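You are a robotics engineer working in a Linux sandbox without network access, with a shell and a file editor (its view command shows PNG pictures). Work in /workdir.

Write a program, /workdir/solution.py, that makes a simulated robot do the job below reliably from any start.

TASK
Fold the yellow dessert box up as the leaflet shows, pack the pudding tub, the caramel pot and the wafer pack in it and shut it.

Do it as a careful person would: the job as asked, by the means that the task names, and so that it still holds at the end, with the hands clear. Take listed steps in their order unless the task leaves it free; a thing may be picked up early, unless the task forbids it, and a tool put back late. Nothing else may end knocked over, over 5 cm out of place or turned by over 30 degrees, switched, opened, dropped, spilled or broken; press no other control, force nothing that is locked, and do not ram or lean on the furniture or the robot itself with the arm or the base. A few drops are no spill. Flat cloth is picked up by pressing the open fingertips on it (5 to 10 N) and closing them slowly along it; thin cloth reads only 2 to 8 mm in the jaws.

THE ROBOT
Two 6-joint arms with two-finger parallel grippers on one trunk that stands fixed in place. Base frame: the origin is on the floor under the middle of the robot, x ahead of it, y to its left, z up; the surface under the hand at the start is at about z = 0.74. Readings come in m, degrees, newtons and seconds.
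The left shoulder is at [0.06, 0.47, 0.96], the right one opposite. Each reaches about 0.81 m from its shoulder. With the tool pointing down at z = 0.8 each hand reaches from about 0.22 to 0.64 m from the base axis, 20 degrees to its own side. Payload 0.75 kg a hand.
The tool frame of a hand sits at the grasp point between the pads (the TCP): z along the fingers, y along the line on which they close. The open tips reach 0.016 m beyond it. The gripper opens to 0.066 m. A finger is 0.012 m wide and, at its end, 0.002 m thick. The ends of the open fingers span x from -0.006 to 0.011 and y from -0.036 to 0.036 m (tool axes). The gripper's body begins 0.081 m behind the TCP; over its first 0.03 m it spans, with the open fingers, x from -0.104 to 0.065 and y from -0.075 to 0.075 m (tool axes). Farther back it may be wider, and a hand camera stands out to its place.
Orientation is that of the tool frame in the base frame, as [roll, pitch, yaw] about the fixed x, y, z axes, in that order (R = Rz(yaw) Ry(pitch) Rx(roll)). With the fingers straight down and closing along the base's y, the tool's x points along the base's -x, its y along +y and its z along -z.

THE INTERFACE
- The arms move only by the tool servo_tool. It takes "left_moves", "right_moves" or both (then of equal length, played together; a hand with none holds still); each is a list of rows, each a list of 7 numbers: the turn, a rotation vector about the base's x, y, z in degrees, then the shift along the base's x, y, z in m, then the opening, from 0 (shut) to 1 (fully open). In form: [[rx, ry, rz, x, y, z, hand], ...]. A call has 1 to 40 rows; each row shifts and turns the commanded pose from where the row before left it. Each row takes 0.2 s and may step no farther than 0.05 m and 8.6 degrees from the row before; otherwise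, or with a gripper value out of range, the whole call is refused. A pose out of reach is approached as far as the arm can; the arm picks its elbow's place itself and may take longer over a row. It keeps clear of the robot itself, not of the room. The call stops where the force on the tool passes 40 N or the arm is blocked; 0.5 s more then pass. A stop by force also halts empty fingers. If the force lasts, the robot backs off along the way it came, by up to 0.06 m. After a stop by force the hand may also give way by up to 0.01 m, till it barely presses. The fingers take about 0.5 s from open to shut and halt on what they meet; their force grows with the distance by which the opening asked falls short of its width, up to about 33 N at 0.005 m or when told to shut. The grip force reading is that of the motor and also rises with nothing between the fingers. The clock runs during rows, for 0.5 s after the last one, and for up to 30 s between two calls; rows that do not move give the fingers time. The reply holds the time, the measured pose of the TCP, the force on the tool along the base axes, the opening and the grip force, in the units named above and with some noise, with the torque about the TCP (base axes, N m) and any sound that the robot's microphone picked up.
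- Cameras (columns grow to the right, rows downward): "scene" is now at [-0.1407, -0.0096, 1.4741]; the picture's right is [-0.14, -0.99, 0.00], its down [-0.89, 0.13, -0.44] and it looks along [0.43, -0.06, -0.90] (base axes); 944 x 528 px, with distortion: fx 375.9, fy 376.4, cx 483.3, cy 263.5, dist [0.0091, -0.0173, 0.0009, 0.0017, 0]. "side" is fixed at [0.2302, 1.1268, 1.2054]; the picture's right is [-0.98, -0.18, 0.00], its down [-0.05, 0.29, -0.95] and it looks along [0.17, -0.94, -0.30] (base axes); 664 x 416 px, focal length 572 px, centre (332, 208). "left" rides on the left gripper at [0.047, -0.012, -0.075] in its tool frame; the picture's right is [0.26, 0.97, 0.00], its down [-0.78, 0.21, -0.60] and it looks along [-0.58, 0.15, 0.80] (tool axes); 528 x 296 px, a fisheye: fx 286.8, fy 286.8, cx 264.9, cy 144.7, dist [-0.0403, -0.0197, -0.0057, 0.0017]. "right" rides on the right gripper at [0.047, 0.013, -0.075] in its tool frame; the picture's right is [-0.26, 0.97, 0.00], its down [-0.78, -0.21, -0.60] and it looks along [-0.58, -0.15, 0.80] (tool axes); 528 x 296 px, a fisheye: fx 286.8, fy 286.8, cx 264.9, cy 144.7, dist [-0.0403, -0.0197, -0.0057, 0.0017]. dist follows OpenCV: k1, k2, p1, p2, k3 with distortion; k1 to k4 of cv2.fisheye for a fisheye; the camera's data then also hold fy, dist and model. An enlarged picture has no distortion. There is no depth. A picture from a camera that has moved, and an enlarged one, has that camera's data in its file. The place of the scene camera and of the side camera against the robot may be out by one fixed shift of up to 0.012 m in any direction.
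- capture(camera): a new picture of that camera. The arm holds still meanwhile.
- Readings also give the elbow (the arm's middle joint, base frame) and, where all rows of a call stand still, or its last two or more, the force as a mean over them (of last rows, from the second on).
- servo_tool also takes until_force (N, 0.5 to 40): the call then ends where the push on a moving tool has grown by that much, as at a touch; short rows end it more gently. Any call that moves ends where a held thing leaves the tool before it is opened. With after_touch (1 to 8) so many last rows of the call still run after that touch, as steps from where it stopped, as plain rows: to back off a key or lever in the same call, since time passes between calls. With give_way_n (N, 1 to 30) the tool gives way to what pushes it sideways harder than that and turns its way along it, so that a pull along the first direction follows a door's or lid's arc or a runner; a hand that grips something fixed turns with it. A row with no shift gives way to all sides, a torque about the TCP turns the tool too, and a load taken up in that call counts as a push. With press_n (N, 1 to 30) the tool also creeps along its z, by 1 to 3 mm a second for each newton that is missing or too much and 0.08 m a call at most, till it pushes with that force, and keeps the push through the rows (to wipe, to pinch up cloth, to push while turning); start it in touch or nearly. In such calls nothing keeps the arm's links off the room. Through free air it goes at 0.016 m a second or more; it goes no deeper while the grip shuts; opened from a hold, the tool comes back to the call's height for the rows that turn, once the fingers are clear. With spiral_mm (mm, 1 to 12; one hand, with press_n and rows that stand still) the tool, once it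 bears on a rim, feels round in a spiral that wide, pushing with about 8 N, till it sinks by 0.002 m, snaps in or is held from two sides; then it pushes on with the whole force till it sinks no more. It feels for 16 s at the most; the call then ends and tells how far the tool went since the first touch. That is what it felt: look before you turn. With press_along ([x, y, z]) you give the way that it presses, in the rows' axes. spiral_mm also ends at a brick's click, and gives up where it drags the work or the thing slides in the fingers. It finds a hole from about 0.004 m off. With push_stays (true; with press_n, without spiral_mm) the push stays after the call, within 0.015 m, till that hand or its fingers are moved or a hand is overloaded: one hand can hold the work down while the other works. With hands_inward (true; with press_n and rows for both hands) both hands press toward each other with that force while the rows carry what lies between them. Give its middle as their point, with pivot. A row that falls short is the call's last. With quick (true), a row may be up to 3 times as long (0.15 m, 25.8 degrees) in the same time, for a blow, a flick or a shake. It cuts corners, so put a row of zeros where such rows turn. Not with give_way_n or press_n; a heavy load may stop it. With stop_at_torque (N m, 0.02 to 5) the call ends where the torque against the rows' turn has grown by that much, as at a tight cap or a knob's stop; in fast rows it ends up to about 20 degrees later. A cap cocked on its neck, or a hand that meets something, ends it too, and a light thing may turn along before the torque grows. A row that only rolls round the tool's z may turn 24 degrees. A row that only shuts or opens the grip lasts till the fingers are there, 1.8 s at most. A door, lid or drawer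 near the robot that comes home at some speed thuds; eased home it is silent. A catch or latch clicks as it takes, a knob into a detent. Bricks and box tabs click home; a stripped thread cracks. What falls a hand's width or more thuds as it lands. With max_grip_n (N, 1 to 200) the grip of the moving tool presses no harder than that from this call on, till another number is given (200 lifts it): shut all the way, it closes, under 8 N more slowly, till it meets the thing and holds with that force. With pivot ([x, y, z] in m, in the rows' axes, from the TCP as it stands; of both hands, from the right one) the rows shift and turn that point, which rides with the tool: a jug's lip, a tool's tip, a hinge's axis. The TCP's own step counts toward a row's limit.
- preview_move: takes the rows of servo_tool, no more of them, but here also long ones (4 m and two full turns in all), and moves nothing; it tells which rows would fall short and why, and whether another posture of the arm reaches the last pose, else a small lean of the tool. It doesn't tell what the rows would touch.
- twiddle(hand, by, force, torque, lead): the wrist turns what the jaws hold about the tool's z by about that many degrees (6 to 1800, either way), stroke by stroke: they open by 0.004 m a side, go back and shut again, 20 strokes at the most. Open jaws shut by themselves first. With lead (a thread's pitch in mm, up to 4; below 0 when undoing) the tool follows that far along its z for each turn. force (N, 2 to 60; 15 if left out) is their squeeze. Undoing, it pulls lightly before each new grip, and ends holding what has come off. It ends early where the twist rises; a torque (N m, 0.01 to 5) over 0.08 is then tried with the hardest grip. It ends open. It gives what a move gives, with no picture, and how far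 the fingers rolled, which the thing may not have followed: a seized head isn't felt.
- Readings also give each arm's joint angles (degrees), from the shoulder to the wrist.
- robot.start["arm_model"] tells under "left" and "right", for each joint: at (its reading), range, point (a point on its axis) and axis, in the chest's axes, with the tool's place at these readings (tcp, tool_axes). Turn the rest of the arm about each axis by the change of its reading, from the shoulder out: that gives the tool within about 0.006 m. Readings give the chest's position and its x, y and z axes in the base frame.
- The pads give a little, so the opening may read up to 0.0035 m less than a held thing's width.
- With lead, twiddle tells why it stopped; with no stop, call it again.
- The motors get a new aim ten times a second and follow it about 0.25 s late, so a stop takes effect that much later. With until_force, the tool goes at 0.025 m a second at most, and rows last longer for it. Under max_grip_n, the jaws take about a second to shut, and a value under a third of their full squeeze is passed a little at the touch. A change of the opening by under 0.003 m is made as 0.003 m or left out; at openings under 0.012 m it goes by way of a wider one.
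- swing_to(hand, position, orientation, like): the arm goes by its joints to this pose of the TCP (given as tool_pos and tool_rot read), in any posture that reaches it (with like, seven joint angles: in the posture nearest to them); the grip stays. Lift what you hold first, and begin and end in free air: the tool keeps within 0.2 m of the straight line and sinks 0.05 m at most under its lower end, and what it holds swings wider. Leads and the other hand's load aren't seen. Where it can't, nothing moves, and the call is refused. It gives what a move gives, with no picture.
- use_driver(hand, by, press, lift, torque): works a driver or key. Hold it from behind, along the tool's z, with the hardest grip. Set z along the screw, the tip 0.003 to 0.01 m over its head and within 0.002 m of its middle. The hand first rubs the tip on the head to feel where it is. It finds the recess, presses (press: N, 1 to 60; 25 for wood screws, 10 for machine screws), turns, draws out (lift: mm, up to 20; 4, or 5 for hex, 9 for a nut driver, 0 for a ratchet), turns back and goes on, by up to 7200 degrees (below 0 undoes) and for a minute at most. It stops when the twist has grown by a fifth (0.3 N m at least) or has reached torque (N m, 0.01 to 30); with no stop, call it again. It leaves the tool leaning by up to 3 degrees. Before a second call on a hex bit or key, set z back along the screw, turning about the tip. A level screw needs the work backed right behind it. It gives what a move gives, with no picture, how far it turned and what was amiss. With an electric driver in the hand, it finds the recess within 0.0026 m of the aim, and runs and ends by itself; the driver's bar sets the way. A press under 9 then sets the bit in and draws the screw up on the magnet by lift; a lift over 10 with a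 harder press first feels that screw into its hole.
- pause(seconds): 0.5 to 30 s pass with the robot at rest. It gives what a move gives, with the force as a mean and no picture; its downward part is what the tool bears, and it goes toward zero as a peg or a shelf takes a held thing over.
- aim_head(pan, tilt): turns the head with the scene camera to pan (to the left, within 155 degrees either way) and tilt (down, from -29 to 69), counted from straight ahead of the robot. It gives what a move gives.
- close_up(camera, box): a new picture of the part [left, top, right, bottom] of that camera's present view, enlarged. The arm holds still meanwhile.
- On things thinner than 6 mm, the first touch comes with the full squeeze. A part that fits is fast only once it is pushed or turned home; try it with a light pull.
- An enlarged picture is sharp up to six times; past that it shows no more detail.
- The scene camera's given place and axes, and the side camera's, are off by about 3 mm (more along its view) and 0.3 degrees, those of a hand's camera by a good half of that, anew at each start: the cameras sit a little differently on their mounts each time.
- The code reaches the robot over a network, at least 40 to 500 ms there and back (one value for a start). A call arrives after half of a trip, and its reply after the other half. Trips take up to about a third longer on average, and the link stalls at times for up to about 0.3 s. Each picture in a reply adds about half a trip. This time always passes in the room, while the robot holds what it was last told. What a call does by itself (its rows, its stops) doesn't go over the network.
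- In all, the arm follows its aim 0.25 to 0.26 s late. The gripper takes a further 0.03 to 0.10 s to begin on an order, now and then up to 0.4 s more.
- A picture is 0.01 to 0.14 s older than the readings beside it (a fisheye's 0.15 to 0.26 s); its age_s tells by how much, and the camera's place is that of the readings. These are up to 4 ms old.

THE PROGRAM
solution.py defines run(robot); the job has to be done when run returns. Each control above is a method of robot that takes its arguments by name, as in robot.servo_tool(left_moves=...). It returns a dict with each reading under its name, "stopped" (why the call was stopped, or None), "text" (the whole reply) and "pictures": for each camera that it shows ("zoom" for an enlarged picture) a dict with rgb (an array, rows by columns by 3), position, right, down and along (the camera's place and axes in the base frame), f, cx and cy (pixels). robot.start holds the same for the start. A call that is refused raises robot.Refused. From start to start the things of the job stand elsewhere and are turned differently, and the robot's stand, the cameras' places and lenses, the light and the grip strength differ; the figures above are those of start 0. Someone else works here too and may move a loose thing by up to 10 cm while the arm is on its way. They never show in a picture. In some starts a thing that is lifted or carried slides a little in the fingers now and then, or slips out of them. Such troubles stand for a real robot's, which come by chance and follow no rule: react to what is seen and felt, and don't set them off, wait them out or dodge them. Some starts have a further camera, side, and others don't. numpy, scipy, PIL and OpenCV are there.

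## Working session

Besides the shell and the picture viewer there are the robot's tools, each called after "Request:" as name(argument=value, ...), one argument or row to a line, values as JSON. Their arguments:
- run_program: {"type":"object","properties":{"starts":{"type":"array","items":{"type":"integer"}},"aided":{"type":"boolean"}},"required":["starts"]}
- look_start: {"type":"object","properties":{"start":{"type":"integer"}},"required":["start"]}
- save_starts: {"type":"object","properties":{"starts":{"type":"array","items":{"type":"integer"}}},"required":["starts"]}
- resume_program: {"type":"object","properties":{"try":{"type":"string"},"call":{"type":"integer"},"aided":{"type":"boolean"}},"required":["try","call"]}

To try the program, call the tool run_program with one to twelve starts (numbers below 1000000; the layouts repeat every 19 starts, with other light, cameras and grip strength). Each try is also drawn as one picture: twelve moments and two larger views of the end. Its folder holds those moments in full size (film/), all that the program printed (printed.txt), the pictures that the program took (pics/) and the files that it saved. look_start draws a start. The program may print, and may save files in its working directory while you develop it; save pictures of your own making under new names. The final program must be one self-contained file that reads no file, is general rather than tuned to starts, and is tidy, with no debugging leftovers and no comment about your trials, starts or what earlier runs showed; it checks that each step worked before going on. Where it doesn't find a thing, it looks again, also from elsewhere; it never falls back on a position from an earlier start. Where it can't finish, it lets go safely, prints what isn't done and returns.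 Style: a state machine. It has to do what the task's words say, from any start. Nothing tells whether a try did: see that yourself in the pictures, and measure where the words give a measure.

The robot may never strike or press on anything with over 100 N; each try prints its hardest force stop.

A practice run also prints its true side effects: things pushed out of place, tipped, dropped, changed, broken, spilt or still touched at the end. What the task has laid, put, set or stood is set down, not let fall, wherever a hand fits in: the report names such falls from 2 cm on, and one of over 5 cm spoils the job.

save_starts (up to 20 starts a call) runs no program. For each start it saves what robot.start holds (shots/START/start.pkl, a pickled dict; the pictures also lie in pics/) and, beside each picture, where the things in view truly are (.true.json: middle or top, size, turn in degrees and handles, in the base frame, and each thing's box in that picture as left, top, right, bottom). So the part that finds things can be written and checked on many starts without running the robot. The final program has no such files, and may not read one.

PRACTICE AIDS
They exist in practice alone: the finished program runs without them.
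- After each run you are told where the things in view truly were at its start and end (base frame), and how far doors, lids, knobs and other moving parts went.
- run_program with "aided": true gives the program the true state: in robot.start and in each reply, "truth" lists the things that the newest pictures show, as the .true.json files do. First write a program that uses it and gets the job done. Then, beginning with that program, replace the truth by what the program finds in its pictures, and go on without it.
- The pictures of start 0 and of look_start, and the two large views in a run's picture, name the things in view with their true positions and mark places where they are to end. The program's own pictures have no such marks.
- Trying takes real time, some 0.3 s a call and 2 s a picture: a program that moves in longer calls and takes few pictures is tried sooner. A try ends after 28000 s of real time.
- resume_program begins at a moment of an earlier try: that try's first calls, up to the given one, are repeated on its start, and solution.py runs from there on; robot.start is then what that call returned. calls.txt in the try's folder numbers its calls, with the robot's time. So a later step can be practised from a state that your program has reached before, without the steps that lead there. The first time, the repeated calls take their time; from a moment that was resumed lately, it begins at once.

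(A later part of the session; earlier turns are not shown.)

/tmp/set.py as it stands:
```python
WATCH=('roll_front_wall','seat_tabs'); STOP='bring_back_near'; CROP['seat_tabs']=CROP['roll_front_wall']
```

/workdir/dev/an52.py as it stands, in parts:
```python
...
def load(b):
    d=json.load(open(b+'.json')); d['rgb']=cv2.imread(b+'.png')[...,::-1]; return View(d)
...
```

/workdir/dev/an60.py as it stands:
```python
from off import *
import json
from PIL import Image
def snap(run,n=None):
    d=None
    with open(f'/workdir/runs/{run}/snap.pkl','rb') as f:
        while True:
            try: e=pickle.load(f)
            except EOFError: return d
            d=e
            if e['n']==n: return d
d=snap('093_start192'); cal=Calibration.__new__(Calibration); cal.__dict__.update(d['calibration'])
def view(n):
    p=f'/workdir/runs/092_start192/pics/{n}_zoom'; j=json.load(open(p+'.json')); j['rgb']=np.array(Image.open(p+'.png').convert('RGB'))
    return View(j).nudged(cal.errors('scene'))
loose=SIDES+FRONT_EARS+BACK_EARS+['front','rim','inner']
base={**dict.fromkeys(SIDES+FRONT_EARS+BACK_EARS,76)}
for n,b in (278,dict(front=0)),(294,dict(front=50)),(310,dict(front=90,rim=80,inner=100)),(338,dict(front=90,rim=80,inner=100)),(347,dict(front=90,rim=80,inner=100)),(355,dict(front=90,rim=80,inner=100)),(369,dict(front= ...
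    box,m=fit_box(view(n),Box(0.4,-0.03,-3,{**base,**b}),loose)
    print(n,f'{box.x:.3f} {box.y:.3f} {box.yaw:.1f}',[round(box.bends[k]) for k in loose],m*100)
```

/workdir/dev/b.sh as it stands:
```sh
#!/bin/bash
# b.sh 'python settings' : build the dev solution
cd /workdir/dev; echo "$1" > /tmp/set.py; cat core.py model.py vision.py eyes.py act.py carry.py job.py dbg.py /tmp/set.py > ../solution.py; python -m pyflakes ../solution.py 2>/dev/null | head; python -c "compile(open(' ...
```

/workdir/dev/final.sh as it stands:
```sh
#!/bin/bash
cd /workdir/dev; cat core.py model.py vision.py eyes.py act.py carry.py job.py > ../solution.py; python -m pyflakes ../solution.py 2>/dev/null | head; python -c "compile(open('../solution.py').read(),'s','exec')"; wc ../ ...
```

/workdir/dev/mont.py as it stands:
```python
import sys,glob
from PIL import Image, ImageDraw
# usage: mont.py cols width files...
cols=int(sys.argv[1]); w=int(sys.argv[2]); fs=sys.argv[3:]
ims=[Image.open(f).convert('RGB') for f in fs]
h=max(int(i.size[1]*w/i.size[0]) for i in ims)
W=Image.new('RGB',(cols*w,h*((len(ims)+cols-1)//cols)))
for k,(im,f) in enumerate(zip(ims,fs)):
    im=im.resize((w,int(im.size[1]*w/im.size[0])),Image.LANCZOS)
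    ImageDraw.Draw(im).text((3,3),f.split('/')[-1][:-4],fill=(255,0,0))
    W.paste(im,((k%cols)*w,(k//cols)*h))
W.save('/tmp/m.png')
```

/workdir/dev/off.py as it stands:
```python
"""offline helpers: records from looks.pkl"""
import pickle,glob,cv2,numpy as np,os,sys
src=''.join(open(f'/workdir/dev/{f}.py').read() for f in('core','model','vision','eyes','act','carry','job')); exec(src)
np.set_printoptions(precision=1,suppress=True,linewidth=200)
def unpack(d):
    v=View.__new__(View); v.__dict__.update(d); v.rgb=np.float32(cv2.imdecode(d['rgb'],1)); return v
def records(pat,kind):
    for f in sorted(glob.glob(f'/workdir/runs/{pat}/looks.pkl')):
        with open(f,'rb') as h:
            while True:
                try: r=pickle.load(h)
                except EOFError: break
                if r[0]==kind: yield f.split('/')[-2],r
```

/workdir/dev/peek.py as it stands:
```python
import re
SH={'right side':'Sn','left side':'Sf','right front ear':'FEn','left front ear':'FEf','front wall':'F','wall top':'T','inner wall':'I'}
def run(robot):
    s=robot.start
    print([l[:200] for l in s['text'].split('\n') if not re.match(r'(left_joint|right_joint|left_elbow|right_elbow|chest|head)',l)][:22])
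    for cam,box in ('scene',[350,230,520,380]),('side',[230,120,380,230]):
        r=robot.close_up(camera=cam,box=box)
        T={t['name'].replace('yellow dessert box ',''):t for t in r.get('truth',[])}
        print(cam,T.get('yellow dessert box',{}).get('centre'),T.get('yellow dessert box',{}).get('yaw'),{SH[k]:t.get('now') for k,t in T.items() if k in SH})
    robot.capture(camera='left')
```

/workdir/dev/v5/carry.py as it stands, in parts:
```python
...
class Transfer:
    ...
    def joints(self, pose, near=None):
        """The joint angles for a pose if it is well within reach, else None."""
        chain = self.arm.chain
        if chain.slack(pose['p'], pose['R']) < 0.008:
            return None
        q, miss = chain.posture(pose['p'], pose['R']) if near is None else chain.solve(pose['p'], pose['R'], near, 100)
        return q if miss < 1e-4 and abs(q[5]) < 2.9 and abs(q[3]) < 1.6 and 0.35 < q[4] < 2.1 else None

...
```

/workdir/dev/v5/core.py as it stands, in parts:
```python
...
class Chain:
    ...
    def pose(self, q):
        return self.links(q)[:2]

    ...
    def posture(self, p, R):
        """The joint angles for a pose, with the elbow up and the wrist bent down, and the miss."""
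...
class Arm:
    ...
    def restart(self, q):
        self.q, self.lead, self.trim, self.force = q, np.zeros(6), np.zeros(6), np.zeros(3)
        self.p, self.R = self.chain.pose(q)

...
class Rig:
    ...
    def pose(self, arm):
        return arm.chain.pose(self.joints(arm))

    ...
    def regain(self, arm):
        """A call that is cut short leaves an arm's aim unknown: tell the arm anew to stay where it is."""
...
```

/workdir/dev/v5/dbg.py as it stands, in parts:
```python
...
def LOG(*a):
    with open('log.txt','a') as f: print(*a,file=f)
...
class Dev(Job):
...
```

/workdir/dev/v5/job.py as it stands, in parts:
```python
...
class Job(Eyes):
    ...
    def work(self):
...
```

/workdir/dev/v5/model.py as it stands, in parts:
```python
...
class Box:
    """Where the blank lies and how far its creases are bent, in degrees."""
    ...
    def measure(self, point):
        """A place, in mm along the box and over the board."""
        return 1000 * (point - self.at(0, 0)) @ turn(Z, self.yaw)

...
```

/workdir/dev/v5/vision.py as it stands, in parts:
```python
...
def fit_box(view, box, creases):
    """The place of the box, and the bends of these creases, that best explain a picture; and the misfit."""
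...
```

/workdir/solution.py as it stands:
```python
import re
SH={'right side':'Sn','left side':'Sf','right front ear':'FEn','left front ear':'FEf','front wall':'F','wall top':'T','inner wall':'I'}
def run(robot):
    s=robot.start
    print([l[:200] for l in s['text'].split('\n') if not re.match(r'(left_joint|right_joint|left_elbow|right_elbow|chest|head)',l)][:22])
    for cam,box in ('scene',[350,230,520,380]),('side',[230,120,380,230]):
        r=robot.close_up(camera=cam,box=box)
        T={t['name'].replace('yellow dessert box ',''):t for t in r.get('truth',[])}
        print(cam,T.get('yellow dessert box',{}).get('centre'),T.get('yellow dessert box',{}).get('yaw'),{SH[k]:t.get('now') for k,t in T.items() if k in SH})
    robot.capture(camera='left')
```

View /tmp/m.png

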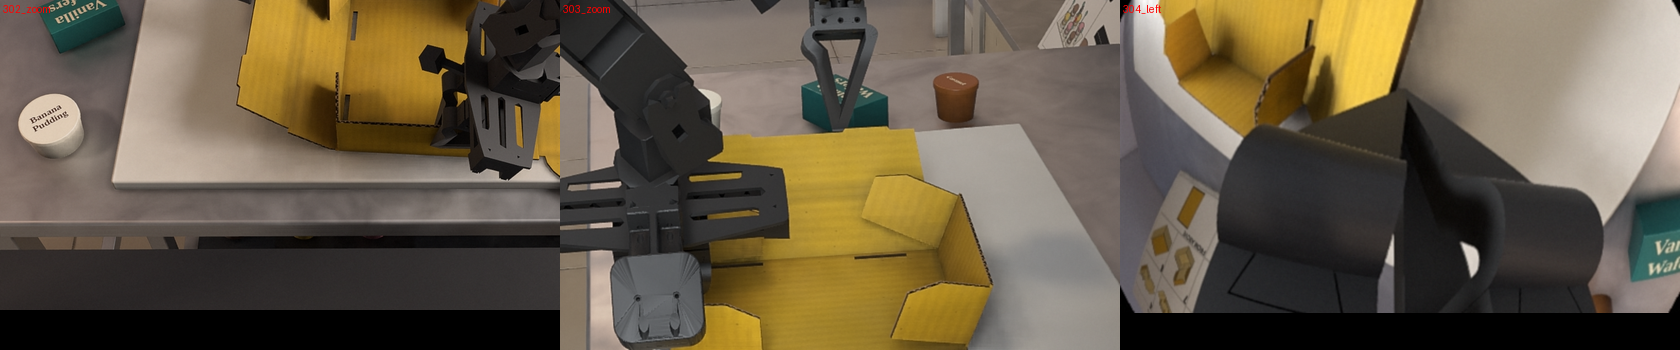

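Request:
resume_program(
  try="092_start192",
  call=289,
  aided=true,
)

```text
start 192: the program ran to its end; ended at 675 s after 3 calls; force stops 0; side effects: gift box is still touched; gift box front is still touched; gift box inner is still touched; gift box right side is still touched; picture: runs/096_start192/film.png
truly, at the start (base frame, m): yellow dessert box middle [0.442, -0.164, 0.757], turned 180.0 degrees; pudding tub middle [0.337, 0.179, 0.772], turned -54.0 degrees; yellow dessert box inside top [0.442, -0.165, 0.759], turned 180.0 degrees; caramel pot middle [0.503, 0.067, 0.772], turned -61.0 degrees; wafer pack middle [0.466, 0.203, 0.772], turned 122.0 degrees; yellow dessert box right front ear middle [0.327, -0.071, 0.757], turned to -0.0 degrees (shut 90.0, open 0.0); yellow dessert box right side middle [0.327, -0.163, 0.757], turned to 0.0 degrees (shut 90.0, open 0.0); yellow dessert box front wall middle [0.442, -0.073, 0.757], turned to -0.0 degrees (shut 90.0, open 0.0); yellow dessert box wall top middle [0.442, -0.045, 0.757], turned to -0.0 degrees (shut 90.0, open 0.0); yellow dessert box inner wall middle [0.443, -0.019, 0.757], turned to 0.0 degrees (shut 90.0, open 0.0); white prep board middle [0.442, -0.165, 0.748], turned -90.0 degrees; yellow dessert box right back ear middle [0.327, -0.254, 0.757], turned to 0.0 degrees (shut 90.0, open 0.0); yellow dessert box back wall middle [0.442, -0.254, 0.757], turned to -0.0 degrees (shut 90.0, open 0.0); yellow dessert box left front ear middle [0.558, -0.071, 0.757], turned to -0.0 degrees (shut 90.0, open 0.0); yellow dessert box left side middle [0.558, -0.164, 0.757], turned to 0.0 degrees (shut 90.0, open 0.0); yellow dessert box right lid wing middle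 [0.337, -0.343, 0.757], turned to 0.0 degrees (shut 90.0, open 0.0)
truly, at the end (base frame, m): yellow dessert box middle [0.402, -0.051, 0.761], turned 173.0 degrees; pudding tub middle [0.334, 0.295, 0.756], turned -55.0 degrees; yellow dessert box inside top [0.402, -0.053, 0.762], turned 173.0 degrees; caramel pot middle [0.565, 0.295, 0.756], turned -62.0 degrees; wafer pack middle [0.466, 0.294, 0.756], turned 122.0 degrees; yellow dessert box front wall middle [0.409, 0.015, 0.785], turned to 89.9 degrees (shut 90.0, open 0.0); yellow dessert box inner wall middle [0.408, 0.009, 0.787], turned to 107.6 degrees (shut 90.0, open 0.0); yellow dessert box left front ear middle [0.471, 0.005, 0.788], turned to 89.6 degrees (shut 90.0, open 0.0); yellow dessert box wall top middle [0.408, 0.012, 0.81], turned to 72.6 degrees (shut 90.0, open 0.0); yellow dessert box right front ear middle [0.346, 0.02, 0.783], turned to 89.6 degrees (shut 90.0, open 0.0); yellow dessert box right side middle [0.31, -0.04, 0.782], turned to 88.4 degrees (shut 90.0, open 0.0); yellow dessert box left side middle [0.492, -0.062, 0.788], turned to 88.9 degrees (shut 90.0, open 0.0); yellow dessert box right back ear middle [0.327, -0.113, 0.783], turned to 73.0 degrees (shut 90.0, open 0.0); yellow dessert box left back ear middle [0.458, -0.129, 0.788], turned to 74.5 degrees (shut 90.0, open 0.0); yellow dessert box back wall middle [0.391, -0.141, 0.761], turned to 0.4 degrees (shut 90.0, open 0.0); white prep board middle [0.442, -0.165, 0.748], turned -90.0 degrees
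truly, parts that move: yellow dessert box right front ear turns from 90 (shut) to 0 (open) degrees: -0 at the start, -0 to 92.3 on the way, 89.6 at the end; yellow dessert box right side turns from 90 (shut) to 0 (open) degrees: 0 at the start, 0 to 90.5 on the way, 88.4 at the end; yellow dessert box front wall turns from 90 (shut) to 0 (open) degrees: -0 at the start, -0 to 90.7 on the way, 89.9 at the end; yellow dessert box wall top turns from 90 (shut) to 0 (open) degrees: -0 at the start, -2.2 to 96.4 on the way, 72.6 at the end; yellow dessert box inner wall turns from 90 (shut) to 0 (open) degrees: 0 at the start, -2.4 to 109.6 on the way, 107.6 at the end; yellow dessert box right back ear turns from 90 (shut) to 0 (open) degrees: 0 at the start, 0 to 82.5 on the way, 73 at the end; yellow dessert box back wall turns from 90 (shut) to 0 (open) degrees: -0 at the start, -0.1 to 0.6 on the way, 0.4 at the end; yellow dessert box left front ear turns from 90 (shut) to 0 (open) degrees: -0 at the start, -0 to 105.8 on the way, 89.6 at the end
['time: 674.2', 'left_tool_pos: [0.4315, 0.006, 0.7793]', 'left_tool_rot: [-179.8, 0.8, 173.0]', 'left_contact_force: [4.7, -6.6, -1.8]', 'left_mean force: [4.21, -6.31, -1.96]', 'left_ft_torque: [0.05, -0.13, 0.05]', 'left_opening: 0.009', 'left_grip_force: 6.0', 'right_tool_pos: [0.3194, -0.0043, 0.8096]', 'right_tool_rot: [151.0, -6.5, 116.2]', 'right_contact_force: [2.5, -2.1, 19.8]', 'right_mean force: [1.39, -1.74, 18.73]', 'right_ft_torque: [0.31, 0.1, 0.17]', 'right_opening: 0.0', 'right_grip_force: 17.6', "right joints allow a turn about the tool's z of: [20.0, -220.0]"]
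scene [0.402, -0.051, 0.761] 173.0 {'F': 89.9, 'I': 107.6, 'FEf': 89.6, 'T': 72.6, 'FEn': 89.6, 'Sn': 88.4, 'Sf': 88.9}
side [0.402, -0.051, 0.761] 173.0 {'F': 89.9, 'I': 107.6, 'FEf': 89.6, 'T': 72.6, 'FEn': 89.6, 'Sn': 88.4, 'Sf': 88.9}
```

```bash
cd /workdir/dev; python mont.py 3 560 ../runs/096_start192/pics/*zoom.png ../runs/096_start192/pics/*_left.png
```

```text
(no output)
```

View /tmp/m.png

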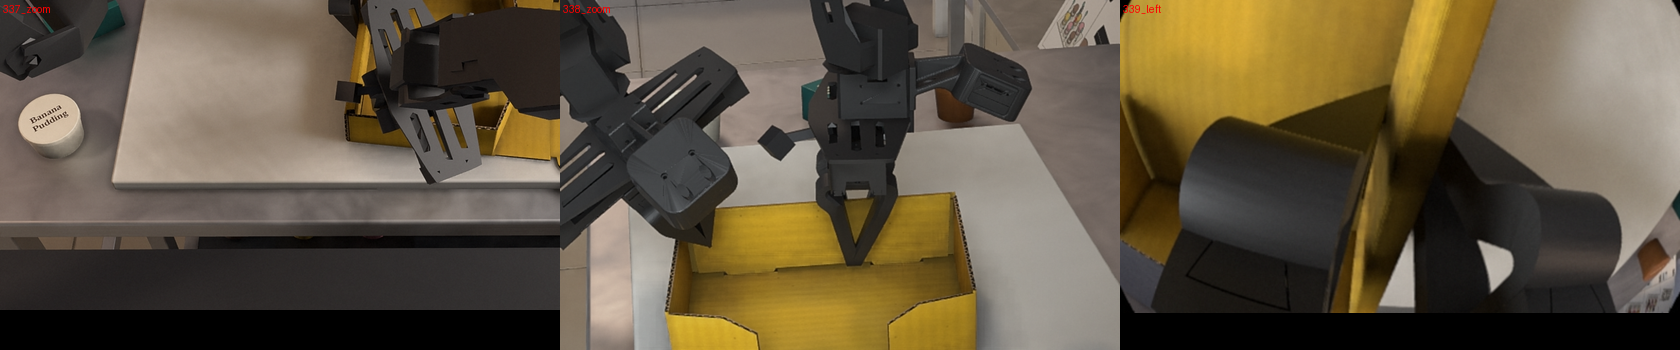

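```bash
cd /workdir/dev; cat >> an60.py <<'E'
box,m=fit_box(view(311),Box(0.4,-0.05,-5,{**base,'front':45}),loose); print(311,f'{box.x:.3f} {box.y:.3f} {box.yaw:.1f}',[round(box.bends[k]) for k in loose],m*100)
def obj(c,dd): o=c.__new__(c); o.__dict__.update(dd); return o
def true_pose(h,p,rot):
    a=obj(Arm,d[h]); a.chain=obj(Chain,a.chain); a.nominal=obj(Chain,a.nominal)
    R=Rot.from_euler('xyz',rot,degrees=True).as_matrix(); q,_=a.nominal.posture(np.array(p),R); return a.chain.pose(q+a.offset)
B=d['bias']/1000
for name,h,p,rot,bel,tr in (('289','left',[0.4315,0.006,0.7793],[-179.8,0.8,173.0],box,(0.402,-0.051,-7)),('289','right',[0.3194,-0.0043,0.8096],[151.0,-6.5,116.2],box,(0.402,-0.051,-7)),
    ('258','left',[0.4399,0.1217,0.8287],[-152.2,-0.4,177.5],Box(0.392,-0.036,-3.9),(0.397,-0.035,-4)),('259','left',[0.4502,0.0684,0.8653],[-166.5,2.3,179.1],Box(0.392,-0.036,-3.9),(0.4,-0.048,-10))):
    P,R=true_pose(h,p,rot); t=P+R@tip(); print(name,h,'believed frame',bel.measure(t),'true frame',Box(tr[0]+B[0],tr[1]+B[1],tr[2]).measure(t))
E
python an60.py 2>&1 | tail -5; cat ../runs/096_start192/calls.txt | tail -5
```

```text
311 0.399 -0.060 -7.2 [79, 70, 70, 78, 73, 82, 45, 2, 5] [0.5 0.2]
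289 left believed frame [19.5 73.9  7.7] true frame [21.5 63.5  7.7]
289 right believed frame [-78.5  50.   36.9] true frame [-76.6  40.   36.9]
258 left believed frame [ 31.3 156.   59.5] true frame [ 30.1 153.4  59.5]
259 left believed frame [ 46.1 108.3  93.9] true frame [ 28.5 122.2  93.9]
288 672.5 s servo_tool
289 674.2 s servo_tool
290 674.4 s close_up
291 674.8 s close_up
292 675.1 s capture
```

Request:
resume_program(
  try="092_start192",
  call=285,
  aided=true,
)

```text
start 192: the program ran to its end; ended at 669 s after 3 calls; force stops 0; side effects: gift box front is still touched; gift box inner is still touched; picture: runs/097_start192/film.png
truly, at the start (base frame, m): yellow dessert box middle [0.442, -0.164, 0.757], turned 180.0 degrees; pudding tub middle [0.337, 0.179, 0.772], turned -54.0 degrees; yellow dessert box inside top [0.442, -0.165, 0.759], turned 180.0 degrees; caramel pot middle [0.503, 0.067, 0.772], turned -61.0 degrees; wafer pack middle [0.466, 0.203, 0.772], turned 122.0 degrees; yellow dessert box right front ear middle [0.327, -0.071, 0.757], turned to -0.0 degrees (shut 90.0, open 0.0); yellow dessert box right side middle [0.327, -0.163, 0.757], turned to 0.0 degrees (shut 90.0, open 0.0); yellow dessert box front wall middle [0.442, -0.073, 0.757], turned to -0.0 degrees (shut 90.0, open 0.0); yellow dessert box wall top middle [0.442, -0.045, 0.757], turned to -0.0 degrees (shut 90.0, open 0.0); yellow dessert box inner wall middle [0.443, -0.019, 0.757], turned to 0.0 degrees (shut 90.0, open 0.0); white prep board middle [0.442, -0.165, 0.748], turned -90.0 degrees; yellow dessert box right back ear middle [0.327, -0.254, 0.757], turned to 0.0 degrees (shut 90.0, open 0.0); yellow dessert box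 back wall middle [0.442, -0.254, 0.757], turned to -0.0 degrees (shut 90.0, open 0.0); yellow dessert box left front ear middle [0.558, -0.071, 0.757], turned to -0.0 degrees (shut 90.0, open 0.0); yellow dessert box left side middle [0.558, -0.164, 0.757], turned to 0.0 degrees (shut 90.0, open 0.0); yellow dessert box right lid wing middle [0.337, -0.343, 0.757], turned to 0.0 degrees (shut 90.0, open 0.0)
truly, at the end (base frame, m): yellow dessert box middle [0.402, -0.05, 0.76], turned 172.0 degrees; pudding tub middle [0.334, 0.295, 0.756], turned -55.0 degrees; yellow dessert box inside top [0.402, -0.051, 0.761], turned 172.0 degrees; caramel pot middle [0.565, 0.295, 0.756], turned -62.0 degrees; wafer pack middle [0.466, 0.294, 0.756], turned 122.0 degrees; yellow dessert box front wall middle [0.411, 0.016, 0.785], turned to 89.9 degrees (shut 90.0, open 0.0); yellow dessert box inner wall middle [0.41, 0.01, 0.787], turned to 107.7 degrees (shut 90.0, open 0.0); yellow dessert box left front ear middle [0.472, 0.005, 0.785], turned to 89.6 degrees (shut 90.0, open 0.0); yellow dessert box wall top middle [0.41, 0.012, 0.81], turned to 72.4 degrees (shut 90.0, open 0.0); yellow dessert box right front ear middle [0.348, 0.021, 0.785], turned to 89.6 degrees (shut 90.0, open 0.0); yellow dessert box right side middle [0.311, -0.038, 0.784], turned to 90.2 degrees (shut 90.0, open 0.0); yellow dessert box left side middle [0.493, -0.062, 0.784], turned to 89.0 degrees (shut 90.0, open 0.0); yellow dessert box right back ear middle [0.328, -0.112, 0.783], turned to 73.0 degrees (shut 90.0, open 0.0); yellow dessert box left back ear middle [0.458, -0.128, 0.783], turned to 74.5 degrees (shut 90.0, open 0.0); yellow dessert box back wall middle [0.39, -0.14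, 0.759], turned to 0.4 degrees (shut 90.0, open 0.0); white prep board middle [0.442, -0.165, 0.748], turned -90.0 degrees
truly, parts that move: yellow dessert box right front ear turns from 90 (shut) to 0 (open) degrees: -0 at the start, -0 to 92.3 on the way, 89.6 at the end; yellow dessert box right side turns from 90 (shut) to 0 (open) degrees: 0 at the start, 0 to 90.5 on the way, 90.2 at the end; yellow dessert box front wall turns from 90 (shut) to 0 (open) degrees: -0 at the start, -0 to 90.7 on the way, 89.9 at the end; yellow dessert box wall top turns from 90 (shut) to 0 (open) degrees: -0 at the start, -2.2 to 96.4 on the way, 72.4 at the end; yellow dessert box inner wall turns from 90 (shut) to 0 (open) degrees: 0 at the start, -2.4 to 109.6 on the way, 107.7 at the end; yellow dessert box right back ear turns from 90 (shut) to 0 (open) degrees: 0 at the start, 0 to 82.5 on the way, 73 at the end; yellow dessert box back wall turns from 90 (shut) to 0 (open) degrees: -0 at the start, -0.1 to 0.6 on the way, 0.4 at the end; yellow dessert box left front ear turns from 90 (shut) to 0 (open) degrees: -0 at the start, -0 to 105.8 on the way, 89.6 at the end
['time: 667.5', 'left_tool_pos: [0.4321, 0.0066, 0.7787]', 'left_tool_rot: [-179.9, 0.8, 173.1]', 'left_contact_force: [6.8, -8.6, -2.4]', 'left_ft_torque: [0.08, 0.02, 0.03]', 'left_opening: 0.009', 'left_grip_force: 6.4', 'right_tool_pos: [0.3276, 0.0051, 0.8354]', 'right_tool_rot: [146.6, -4.3, 121.5]', 'right_contact_force: [5.2, 10.1, -4.3]', 'right_ft_torque: [0.0, 0.01, 0.03]', 'right_opening: 0.0', 'right_grip_force: 17.5', "right joints allow a turn about the tool's z of: [20.0, -330.0]"]
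scene [0.402, -0.05, 0.76] 173.0 {'F': 89.9, 'I': 107.7, 'FEf': 89.6, 'T': 72.4, 'FEn': 89.6, 'Sn': 90.3, 'Sf': 89.1}
side [0.402, -0.05, 0.76] 173.0 {'F': 89.9, 'I': 107.7, 'FEf': 89.6, 'T': 72.4, 'FEn': 89.6, 'Sn': 90.3, 'Sf': 89.1}
```

```bash
cd /workdir/dev; python mont.py 3 560 ../runs/097_start192/pics/*zoom.png ../runs/097_start192/pics/*_left.png
```

```text
(no output)
```

View /tmp/m.png

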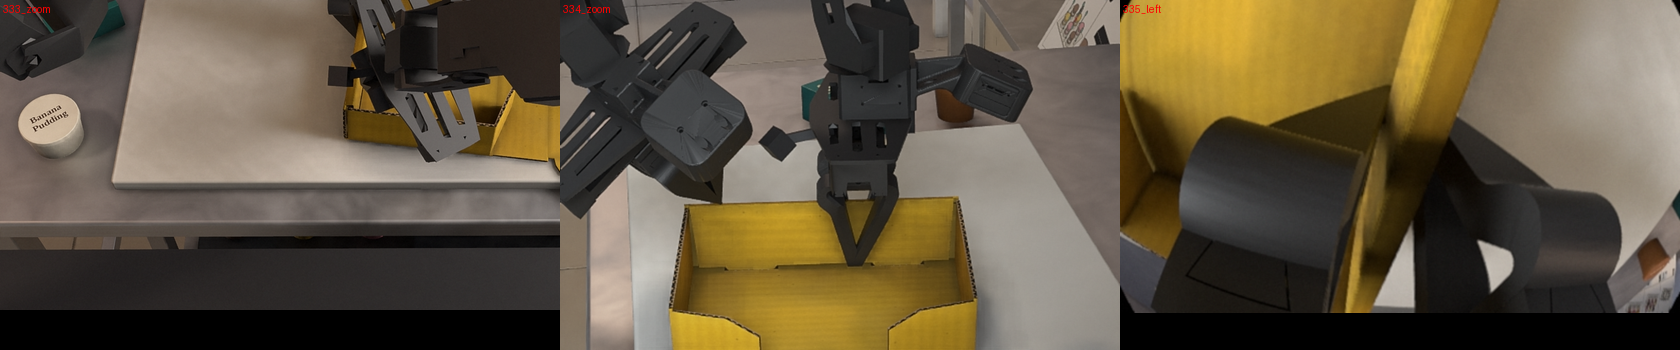

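```bash
cd /workdir/dev
cat > r192.py <<'E'
RESUME=[('093_start192',288)]; WATCH=('roll_front_wall','seat_tabs'); STOP='bring_back_near'; CROP['seat_tabs']=CROP['roll_front_wall']
def run(robot):
    j=Dev(robot); j.reading=robot.start; j.state=STATE; j.heard=''; j.box=Box(*BOX,j.box.bends); j.reviewed=False
    for a in j.left,j.right: j.regain(a); a.restart(j.joints(a)); a.parked=True
    j.work(); LOG('END',j.state,j.n); print(j.state,j.n,dict(j.tries))
E
python - <<'E'
import pickle,sys
sys.path.insert(0,'.')
with open('/workdir/runs/093_start192/snap.pkl','rb') as f:
    try:
        while True: d=pickle.load(f); print(d['n'],d['state'],end='; ')
    except EOFError: pass
E
./b.sh "$(cat r192.py); 
STATE='roll_front_wall'; BOX=(0.399,-0.044,-6.5); CHUNK=5; MAXTRY=1; SIDE=[230,120,380,230]"
```

```text
40 survey; 59 clear_space; 78 clear_space; 95 clear_space; 102 overhang; 140 calibrate_again; 152 prime_side; 158 overhang; 172 fold_sides; 183 fold_sides; 199 fold_back_ears; 207 bring_front_near; 224 fold_front_ears; 232 stand_far_side; 245 raise_front_wall; 289 roll_front_wall; 297 seat_tabs; 
```

Request:
resume_program(
  try="092_start192",
  call=310,
  aided=true,
)

```text
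start 192: the program crashed; ended at 721 s after 0 calls; force stops 0; side effects: none; picture: runs/098_start192/film.png
truly, at the start (base frame, m): yellow dessert box middle [0.442, -0.164, 0.757], turned 180.0 degrees; pudding tub middle [0.337, 0.179, 0.772], turned -54.0 degrees; yellow dessert box inside top [0.442, -0.165, 0.759], turned 180.0 degrees; caramel pot middle [0.503, 0.067, 0.772], turned -61.0 degrees; wafer pack middle [0.466, 0.203, 0.772], turned 122.0 degrees; yellow dessert box right front ear middle [0.327, -0.071, 0.757], turned to -0.0 degrees (shut 90.0, open 0.0); yellow dessert box right side middle [0.327, -0.163, 0.757], turned to 0.0 degrees (shut 90.0, open 0.0); yellow dessert box front wall middle [0.442, -0.073, 0.757], turned to -0.0 degrees (shut 90.0, open 0.0); yellow dessert box wall top middle [0.442, -0.045, 0.757], turned to -0.0 degrees (shut 90.0, open 0.0); yellow dessert box inner wall middle [0.443, -0.019, 0.757], turned to 0.0 degrees (shut 90.0, open 0.0); white prep board middle [0.442, -0.165, 0.748], turned -90.0 degrees; yellow dessert box right back ear middle [0.327, -0.254, 0.757], turned to 0.0 degrees (shut 90.0, open 0.0); yellow dessert box back wall middle [0.442, -0.254, 0.757], turned to -0.0 degrees (shut 90.0, open 0.0); yellow dessert box left front ear middle [0.558, -0.071, 0.757], turned to -0.0 degrees (shut 90.0, open 0.0); yellow dessert box left side middle [0.558, -0.164, 0.757], turned to 0.0 degrees (shut 90.0, open 0.0); yellow dessert box right lid wing middle [0.337, -0.343, 0.757], turned to 0.0 degrees (shut 90.0, open 0.0)
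truly, at the end (base frame, m): yellow dessert box middle [0.399, -0.037, 0.758], turned 173.0 degrees; pudding tub middle [0.334, 0.295, 0.756], turned -55.0 degrees; yellow dessert box inside top [0.399, -0.039, 0.759], turned 173.0 degrees; caramel pot middle [0.565, 0.295, 0.756], turned -62.0 degrees; wafer pack middle [0.466, 0.294, 0.756], turned 122.0 degrees; yellow dessert box lid flap middle [0.37, -0.293, 0.758], turned to 0.3 degrees (shut 90.0, open 0.0); yellow dessert box lid middle [0.379, -0.212, 0.757], turned to 0.1 degrees (shut 90.0, open 0.0); yellow dessert box right lid wing middle [0.275, -0.203, 0.758], turned to 0.2 degrees (shut 90.0, open 0.0); yellow dessert box left lid wing middle [0.483, -0.227, 0.761], turned to 10.6 degrees (shut 90.0, open 0.0); white prep board middle [0.442, -0.165, 0.748], turned -90.0 degrees; yellow dessert box back wall middle [0.389, -0.127, 0.758], turned to -0.2 degrees (shut 90.0, open 0.0); yellow dessert box right back ear middle [0.323, -0.1, 0.785], turned to 73.0 degrees (shut 90.0, open 0.0); yellow dessert box left back ear middle [0.459, -0.115, 0.785], turned to 74.5 degrees (shut 90.0, open 0.0); yellow dessert box wall top middle [0.411, 0.058, 0.798], turned to 50.7 degrees (shut 90.0, open 0.0); yellow dessert box right front ear middle [0.342, 0.037, 0.785], turned to 81.8 degrees (shut 90.0, open 0.0); yellow dessert box inner wall middle [0.408, 0.035, 0.809], turned to 60.5 degrees (shut 90.0, open 0.0)
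truly, parts that move: yellow dessert box right front ear turns from 90 (shut) to 0 (open) degrees: -0 at the start, -0 to 89.6 on the way, 81.8 at the end; yellow dessert box right side turns from 90 (shut) to 0 (open) degrees: 0 at the start, 0 to 88.4 on the way, 83.1 at the end; yellow dessert box front wall turns from 90 (shut) to 0 (open) degrees: -0 at the start, -0 to 89.9 on the way, 51.2 at the end; yellow dessert box wall top turns from 90 (shut) to 0 (open) degrees: -0 at the start, -0 to 72.7 on the way, 50.7 at the end; yellow dessert box inner wall turns from 90 (shut) to 0 (open) degrees: 0 at the start, 0 to 108.5 on the way, 60.5 at the end; yellow dessert box right back ear turns from 90 (shut) to 0 (open) degrees: 0 at the start, 0 to 73 on the way, 73 at the end; yellow dessert box back wall turns from 90 (shut) to 0 (open) degrees: -0 at the start, -1 to 0.4 on the way, -0.2 at the end; yellow dessert box left front ear turns from 90 (shut) to 0 (open) degrees: -0 at the start, -0 to 89.6 on the way, 81.8 at the end
Traceback (most recent call last):
  File "solution.py", line 2132, in run
    j=Dev(robot); j.reading=robot.start; j.state=STATE; j.heard=''; j.box=Box(*BOX,j.box.bends); j.reviewed=False
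  File "solution.py", line 2007, in __init__
    while (d:=pickle.load(f))['n']!=n: pass
              ~~~~~~~~~~~^^^
EOFError: Ran out of input
```

```bash
cd /workdir/dev; sed 's/ r@\[-9[0-9] -2[0-9]  [12][0-9]\] e\[[^]]*\] F\[[^]]*\] g[0-9.]*//; s/  */ /g; s/ BE[nf][0-9]*//g' ../runs/098_start192/log.txt | cut -c1-200; ls ../runs/098_start192/pics/*zoom.png | wc -l
```

```text
1sed: can't read ../runs/098_start192/log.txt: No such file or directory
```

```bash
cd /workdir/dev; sed -i 's/288/289/' r192.py; ./b.sh "$(cat r192.py)
STATE='roll_front_wall'; BOX=(0.399,-0.044,-6.5); CHUNK=5; MAXTRY=1; SIDE=[230,120,380,230]"
```

```text
(no output)
```

Request:
resume_program(
  try="092_start192",
  call=310,
  aided=true,
)

```text
start 192: the program ran to its end; ended at 846 s after 129 calls; force stops 0; side effects: none; picture: runs/099_start192/film.png
truly, at the start (base frame, m): yellow dessert box middle [0.442, -0.164, 0.757], turned 180.0 degrees; pudding tub middle [0.337, 0.179, 0.772], turned -54.0 degrees; yellow dessert box inside top [0.442, -0.165, 0.759], turned 180.0 degrees; caramel pot middle [0.503, 0.067, 0.772], turned -61.0 degrees; wafer pack middle [0.466, 0.203, 0.772], turned 122.0 degrees; yellow dessert box right front ear middle [0.327, -0.071, 0.757], turned to -0.0 degrees (shut 90.0, open 0.0); yellow dessert box right side middle [0.327, -0.163, 0.757], turned to 0.0 degrees (shut 90.0, open 0.0); yellow dessert box front wall middle [0.442, -0.073, 0.757], turned to -0.0 degrees (shut 90.0, open 0.0); yellow dessert box wall top middle [0.442, -0.045, 0.757], turned to -0.0 degrees (shut 90.0, open 0.0); yellow dessert box inner wall middle [0.443, -0.019, 0.757], turned to 0.0 degrees (shut 90.0, open 0.0);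 white prep board middle [0.442, -0.165, 0.748], turned -90.0 degrees; yellow dessert box right back ear middle [0.327, -0.254, 0.757], turned to 0.0 degrees (shut 90.0, open 0.0); yellow dessert box back wall middle [0.442, -0.254, 0.757], turned to -0.0 degrees (shut 90.0, open 0.0); yellow dessert box left front ear middle [0.558, -0.071, 0.757], turned to -0.0 degrees (shut 90.0, open 0.0); yellow dessert box left side middle [0.558, -0.164, 0.757], turned to 0.0 degrees (shut 90.0, open 0.0); yellow dessert box right lid wing middle [0.337, -0.343, 0.757], turned to 0.0 degrees (shut 90.0, open 0.0)
truly, at the end (base frame, m): yellow dessert box middle [0.403, -0.035, 0.758], turned 174.0 degrees; pudding tub middle [0.334, 0.295, 0.756], turned -55.0 degrees; yellow dessert box inside top [0.403, -0.037, 0.759], turned 174.0 degrees; caramel pot middle [0.565, 0.295, 0.756], turned -62.0 degrees; wafer pack middle [0.466, 0.294, 0.756], turned 122.0 degrees; yellow dessert box lid flap middle [0.376, -0.291, 0.758], turned to 0.3 degrees (shut 90.0, open 0.0); yellow dessert box lid middle [0.384, -0.211, 0.758], turned to 0.0 degrees (shut 90.0, open 0.0); yellow dessert box right lid wing middle [0.28, -0.202, 0.758], turned to 0.3 degrees (shut 90.0, open 0.0); yellow dessert box left lid wing middle [0.488, -0.225, 0.761], turned to 10.6 degrees (shut 90.0, open 0.0); white prep board middle [0.442, -0.165, 0.748], turned -90.0 degrees; yellow dessert box back wall middle [0.393, -0.126, 0.758], turned to -0.0 degrees (shut 90.0, open 0.0); yellow dessert box right back ear middle [0.33, -0.099, 0.782], turned to 73.0 degrees (shut 90.0, open 0.0); yellow dessert box left back ear middle [0.461, -0.112, 0.782], turned to 74.5 degrees (shut 90.0, open 0.0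)
truly, parts that move: yellow dessert box right front ear turns from 90 (shut) to 0 (open) degrees: -0 at the start, -0 to 90 on the way, 89.6 at the end; yellow dessert box right side turns from 90 (shut) to 0 (open) degrees: 0 at the start, 0 to 90.7 on the way, 89 at the end; yellow dessert box front wall turns from 90 (shut) to 0 (open) degrees: -0 at the start, -0 to 90.5 on the way, 89.5 at the end; yellow dessert box wall top turns from 90 (shut) to 0 (open) degrees: -0 at the start, -0 to 81 on the way, 80.5 at the end; yellow dessert box inner wall turns from 90 (shut) to 0 (open) degrees: 0 at the start, 0 to 109.3 on the way, 98.5 at the end; yellow dessert box right back ear turns from 90 (shut) to 0 (open) degrees: 0 at the start, 0 to 73 on the way, 73 at the end; yellow dessert box back wall turns from 90 (shut) to 0 (open) degrees: -0 at the start, -0.6 to 0.7 on the way, -0 at the end; yellow dessert box left front ear turns from 90 (shut) to 0 (open) degrees: -0 at the start, -0 to 94.7 on the way, 89.6 at the end
The box is folded, packed and shut.
done 418 {'roll the inner wall': 1, 'seat the tabs': 1}
```

```bash
cd /workdir/dev; cat > rl.sh <<'E'
#!/bin/bash
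sed 's/ r@\[-9[0-9] -2[0-9]  [12][0-9]\] e\[[^]]*\] F\[[^]]*\] g[0-9.]*//; s/  */ /g; s/ BE[nf]=\?[0-9/]*//g' ../runs/$1/log.txt | cut -c1-200
E
chmod +x rl.sh; ./rl.sh 099_start192; ls ../runs/099_start192/pics/*zoom.png | wc -l
```

```text
[291] roll_front_wall 0.397 -0.036 -6.9 Sn=82 Sf=84 FEf=90 FEn=89/82 F=49 T=51 I=66/60
 .296 box 0.399 -0.037 -7 F51 T51 I60 Sn83 FEn82
 .299 box 0.401 -0.038 -7 F51 T51 I60 Sn89 FEn87
 .302 box 0.401 -0.037 -7 F51 T51 I60 Sn89 FEn87
 .306 l@[28 87 48] e[0 0 0] F[-8 6 2] g65.9 box 0.401 -0.037 -7 F51 T51 I60 Sn89 FEn86 Sf83
 .309 l@[28 58 55] e[-6 -3 -1] F[-10 12 2] g65.9 box 0.401 -0.037 -7 F69 T48 I58 Sn89 FEn88 Sf83
 .312 l@[28 43 61] e[-3 -5 -1] F[-8 13 2] g65.9 box 0.402 -0.041 -9 F90 T47 I58 Sn90 FEn90 Sf83
 .315 l@[28 44 56] e[-9 -1 -5] F[-9 10 2] g60.5 box 0.402 -0.041 -9 F79 T46 I58 Sn91 FEn89 Sf83
 .318 l@[28 45 52] e[-8 -1 -6] F[-10 12 1] g51.8 box 0.402 -0.042 -9 F82 T46 I58 Sn91 FEn89 Sf83
 .321 l@[28 46 48] e[-6 -1 -3] F[-11 13 0] g49.0 box 0.402 -0.042 -9 F81 T46 I58 Sn89 FEn89 Sf83
 .324 l@[28 46 44] e[-4 -4 2] F[-7 14 2] g45.0 box 0.402 -0.042 -9 F90 T46 I60 Sn90 FEn90 Sf83
 ! 325 row 5 (left hand): the held thing left the tool
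 .330 l@[28 52 19] e[-1 0 4] F[-1 -4 4] g34.2 box 0.402 -0.040 -7 F88 T58 I87 Sn89 FEn90 Sf86
 .333 l@[27 54 6] e[ 1 8 -3] F[-11 13 6] g29.2 box 0.403 -0.039 -7 F89 T73 I96 Sn89 FEn90 Sf88
 .336 l@[27 55 3] e[1 7 0] F[-13 17 11] g27.7 box 0.403 -0.039 -7 F89 T73 I95 Sn89 FEn90 Sf88
 .339 l@[28 59 5] e[ 0 -1 0] F[ 7 -12 -5] g19.1 box 0.403 -0.040 -7 F89 T73 I97 Sn89 FEn90 Sf88
 .342 l@[28 63 8] e[ 0 -2 -3] F[ 15 -19 -1] g8.3 box 0.403 -0.039 -7 F90 T71 I109 Sn89 FEn90 Sf88
 .346 l@[28 63 8] e[-1 -1 -3] F[ 11 -17 -1] g8.3 box 0.403 -0.039 -7 F90 T71 I109 Sn89 FEn90 Sf88
 .349 l@[28 63 8] e[-1 -1 -4] F[ 14 -19 0] g8.6 box 0.403 -0.039 -7 F90 T71 I109 Sn89 FEn90 Sf88
 .352 l@[28 63 8] e[ 0 0 -3] F[ 12 -16 -1] g8.6 box 0.403 -0.038 -7 F90 T71 I109 Sn89 FEn90 Sf88
 .355 l@[28 63 8] e[ 0 0 -3] F[ 11 -14 0] g8.6 r@[-92 -40 61] e[-2 1 -1] F[ 5 7 -5] g29.9 box 0.403 -0.038 -7 F90 T71 I109 Sn89 FEn90 Sf88
 .358 l@[28 63 8] e[ 0 0 -3] F[ 11 -13 -1] g8.6 r@[-93 -32 64] e[ 6 -5 -1] F[ 1 -2 -4] g27.0 box 0.404 -0.038 -7 F90 T71 I109 Sn89 FEn90 Sf88
 .361 l@[28 63 8] e[ 1 1 -2] F[ 10 -11 -1] g8.6 r@[-95 -24 67] e[ 9 -3 2] F[1 1 0] g20.9 box 0.404 -0.037 -7 F90 T71 I109 Sn89 FEn90 Sf88
 .364 l@[28 63 8] e[ 1 1 -2] F[ 8 -11 0] g9.0 r@[-97 -17 70] e[ 7 -2 1] F[-4 -8 1] g15.1 box 0.404 -0.037 -7 F90 T71 I109 Sn89 FEn90 Sf88
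 .367 l@[28 63 8] e[ 1 1 -1] F[ 7 -9 -4] g9.0 r@[-99 -9 73] e[ 8 -3 1] F[-2 -7 2] g11.9 box 0.404 -0.037 -7 F90 T71 I109 Sn89 FEn90 Sf88
 .370 l@[28 63 8] e[ 1 1 -1] F[ 6 -8 -4] g9.0 r@[-101 -1 76] e[8 0 3] F[-2 -8 2] g6.1 box 0.404 -0.037 -7 F90 T71 I109 Sn89 FEn90 Sf88
 .373 l@[28 63 8] e[1 1 0] F[ 5 -8 -3] g9.0 r@[-103 7 79] e[8 1 4] F[-4 -8 1] g2.2 box 0.404 -0.037 -7 F90 T71 I109 Sn89 FEn90 Sf88
 .376 l@[28 63 8] e[ 1 1 -1] F[ 6 -8 -3] g9.0 r@[-92 49 72] e[-6 -2 -2] F[-4 -9 2] g0.0 box 0.404 -0.037 -7 F90 T71 I109 Sn89 FEn90 Sf88
 .379 l@[28 63 8] e[1 1 0] F[ 4 -6 -2] g9.0 r@[-72 62 64] e[1 1 0] F[ -3 -10 2] g0.0 box 0.404 -0.037 -7 F90 T71 I109 Sn89 FEn90 Sf88
 .382 l@[28 63 8] e[1 1 0] F[ 4 -6 -3] g9.0 r@[-72 62 52] e[2 2 2] F[0 2 4] g0.0 box 0.405 -0.037 -7 F90 T71 I109 Sn89 FEn90 Sf88
 ~ 383 click, click
 .385 l@[28 63 8] e[1 1 1] F[-6 7 -4] g9.0 r@[-72 62 52] e[1 0 0] F[ 1 0 18] g0.0 box 0.404 -0.037 -7 F90 T81 I100 Sn89 FEn90 Sf89
 .388 l@[28 63 8] e[0 2 1] F[-4 6 -2] g9.0 r@[-80 55 80] e[ 0 2 -2] F[ 4 8 -4] g0.0 box 0.404 -0.037 -7 F90 T81 I99 Sn89 FEn90 Sf89
 .391 l@[28 68 16] e[-1 1 -3] F[ 9 -12 -5] g59.8 r@[-80 55 80] e[ 0 1 -1] F[ 4 8 -4] g0.0 box 0.404 -0.037 -6 F90 T80 I98 Sn89 FEn90 Sf89
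 .394 l@[28 68 30] e[-1 0 -2] F[ 6 -8 -4] g59.8 r@[-80 55 80] e[-1 2 -1] F[ 4 6 -4] g0.0 box 0.404 -0.037 -6 F90 T80 I98 Sn89 FEn90 Sf89
 .397 l@[28 68 75] e[-3 4 -4] F[ 1 -1 -5] g59.8 r@[-80 55 80] e[ 0 2 -1] F[ 4 9 -4] g22.3 box 0.404 -0.037 -6 F90 T80 I98 Sn89 FEn90 Sf89
 .400 l@[28 68 75] e[0 2 0] F[-2 2 -4] g59.8 r@[-98 39 118] e[ 0 2 -2] F[ 4 10 -4] g30.6 box 0.404 -0.037 -6 F90 T80 I98 Sn89 FEn90 Sf89
[401] roll_front_wall 0.403 -0.036 -6.9 d[ 2.6 -0.3] Sn=86 Sf=92 FEf=90 FEn=90 F=88 T=88 I=103
 .409 l@[ 0 58 52] e[0 3 2] F[-5 4 13] g59.4 box 0.404 -0.036 -6 F90 T80 I98 Sn89 FEn90 Sf89
 .412 l@[ 0 58 52] e[0 4 1] F[-4 1 19] g59.8 box 0.404 -0.036 -6 F90 T80 I98 Sn89 FEn90 Sf89
 .415 l@[ 0 74 95] e[0 2 2] F[ 9 -10 -2] g59.8 box 0.403 -0.035 -6 F90 T80 I98 Sn89 FEn90 Sf89
[417] seat_tabs 0.402 -0.034 -6.8 d[ 2.9 -1. ] Sn=85 Sf=91 FEf=90 FEn=91 F=88 T=90 I=103
END done 418
78
```

```bash
cd /workdir/dev; ./b.sh "$(cat r192.py)
STATE='roll_front_wall'; BOX=(0.399,-0.044,-6.5); MAXTRY=2; SIDE=[230,120,380,230]"
```

```text
(no output)
```

Request:
resume_program(
  try="092_start192",
  call=310,
  aided=true,
)

```text
start 192: the program ran to its end; ended at 812 s after 66 calls; force stops 0; side effects: none; picture: runs/100_start192/film.png
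truly, at the start (base frame, m): yellow dessert box middle [0.442, -0.164, 0.757], turned 180.0 degrees; pudding tub middle [0.337, 0.179, 0.772], turned -54.0 degrees; yellow dessert box inside top [0.442, -0.165, 0.759], turned 180.0 degrees; caramel pot middle [0.503, 0.067, 0.772], turned -61.0 degrees; wafer pack middle [0.466, 0.203, 0.772], turned 122.0 degrees; yellow dessert box right front ear middle [0.327, -0.071, 0.757], turned to -0.0 degrees (shut 90.0, open 0.0); yellow dessert box right side middle [0.327, -0.163, 0.757], turned to 0.0 degrees (shut 90.0, open 0.0); yellow dessert box front wall middle [0.442, -0.073, 0.757], turned to -0.0 degrees (shut 90.0, open 0.0); yellow dessert box wall top middle [0.442, -0.045, 0.757], turned to -0.0 degrees (shut 90.0, open 0.0); yellow dessert box inner wall middle [0.443, -0.019, 0.757], turned to 0.0 degrees (shut 90.0, open 0.0); white prep board middle [0.442, -0.165, 0.748], turned -90.0 degrees; yellow dessert box right back ear middle [0.327, -0.254, 0.757], turned to 0.0 degrees (shut 90.0, open 0.0); yellow dessert box back wall middle [0.442, -0.254, 0.757], turned to -0.0 degrees (shut 90.0, open 0.0); yellow dessert box left front ear middle [0.558, -0.071, 0.757], turned to -0.0 degrees (shut 90.0, open 0.0); yellow dessert box left side middle [0.558, -0.164, 0.757], turned to 0.0 degrees (shut 90.0, open 0.0); yellow dessert box right lid wing middle [0.337, -0.343, 0.757], turned to 0.0 degrees (shut 90.0, open 0.0)
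truly, at the end (base frame, m): yellow dessert box middle [0.405, -0.034, 0.758], turned 174.0 degrees; pudding tub middle [0.334, 0.295, 0.756], turned -55.0 degrees; yellow dessert box inside top [0.404, -0.036, 0.759], turned 174.0 degrees; caramel pot middle [0.565, 0.295, 0.756], turned -62.0 degrees; wafer pack middle [0.466, 0.294, 0.756], turned 122.0 degrees; yellow dessert box lid flap middle [0.377, -0.29, 0.758], turned to 0.3 degrees (shut 90.0, open 0.0); yellow dessert box lid middle [0.386, -0.209, 0.757], turned to 0.1 degrees (shut 90.0, open 0.0); yellow dessert box right lid wing middle [0.281, -0.201, 0.758], turned to 0.3 degrees (shut 90.0, open 0.0); yellow dessert box left lid wing middle [0.49, -0.223, 0.761], turned to 10.6 degrees (shut 90.0, open 0.0); white prep board middle [0.442, -0.165, 0.748], turned -90.0 degrees; yellow dessert box back wall middle [0.395, -0.124, 0.758], turned to -0.2 degrees (shut 90.0, open 0.0); yellow dessert box right back ear middle [0.331, -0.098, 0.782], turned to 73.0 degrees (shut 90.0, open 0.0); yellow dessert box left back ear middle [0.463, -0.111, 0.782], turned to 74.5 degrees (shut 90.0, open 0.0); yellow dessert box right front ear middle [0.349, 0.036, 0.782], turned to 89.6 degrees (shut 90.0, open 0.0)
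truly, parts that move: yellow dessert box right front ear turns from 90 (shut) to 0 (open) degrees: -0 at the start, -0 to 90 on the way, 89.6 at the end; yellow dessert box right side turns from 90 (shut) to 0 (open) degrees: 0 at the start, 0 to 90.5 on the way, 89 at the end; yellow dessert box front wall turns from 90 (shut) to 0 (open) degrees: -0 at the start, -0 to 90.5 on the way, 89.4 at the end; yellow dessert box wall top turns from 90 (shut) to 0 (open) degrees: -0 at the start, -0 to 83.9 on the way, 83.9 at the end; yellow dessert box inner wall turns from 90 (shut) to 0 (open) degrees: 0 at the start, 0 to 108.9 on the way, 95.2 at the end; yellow dessert box right back ear turns from 90 (shut) to 0 (open) degrees: 0 at the start, 0 to 73 on the way, 73 at the end; yellow dessert box back wall turns from 90 (shut) to 0 (open) degrees: -0 at the start, -0.6 to 0.6 on the way, -0.2 at the end; yellow dessert box left front ear turns from 90 (shut) to 0 (open) degrees: -0 at the start, -0 to 94.7 on the way, 89.6 at the end
The box is folded, packed and shut.
done 355 {'roll the inner wall': 1, 'seat the tabs': 1}
```

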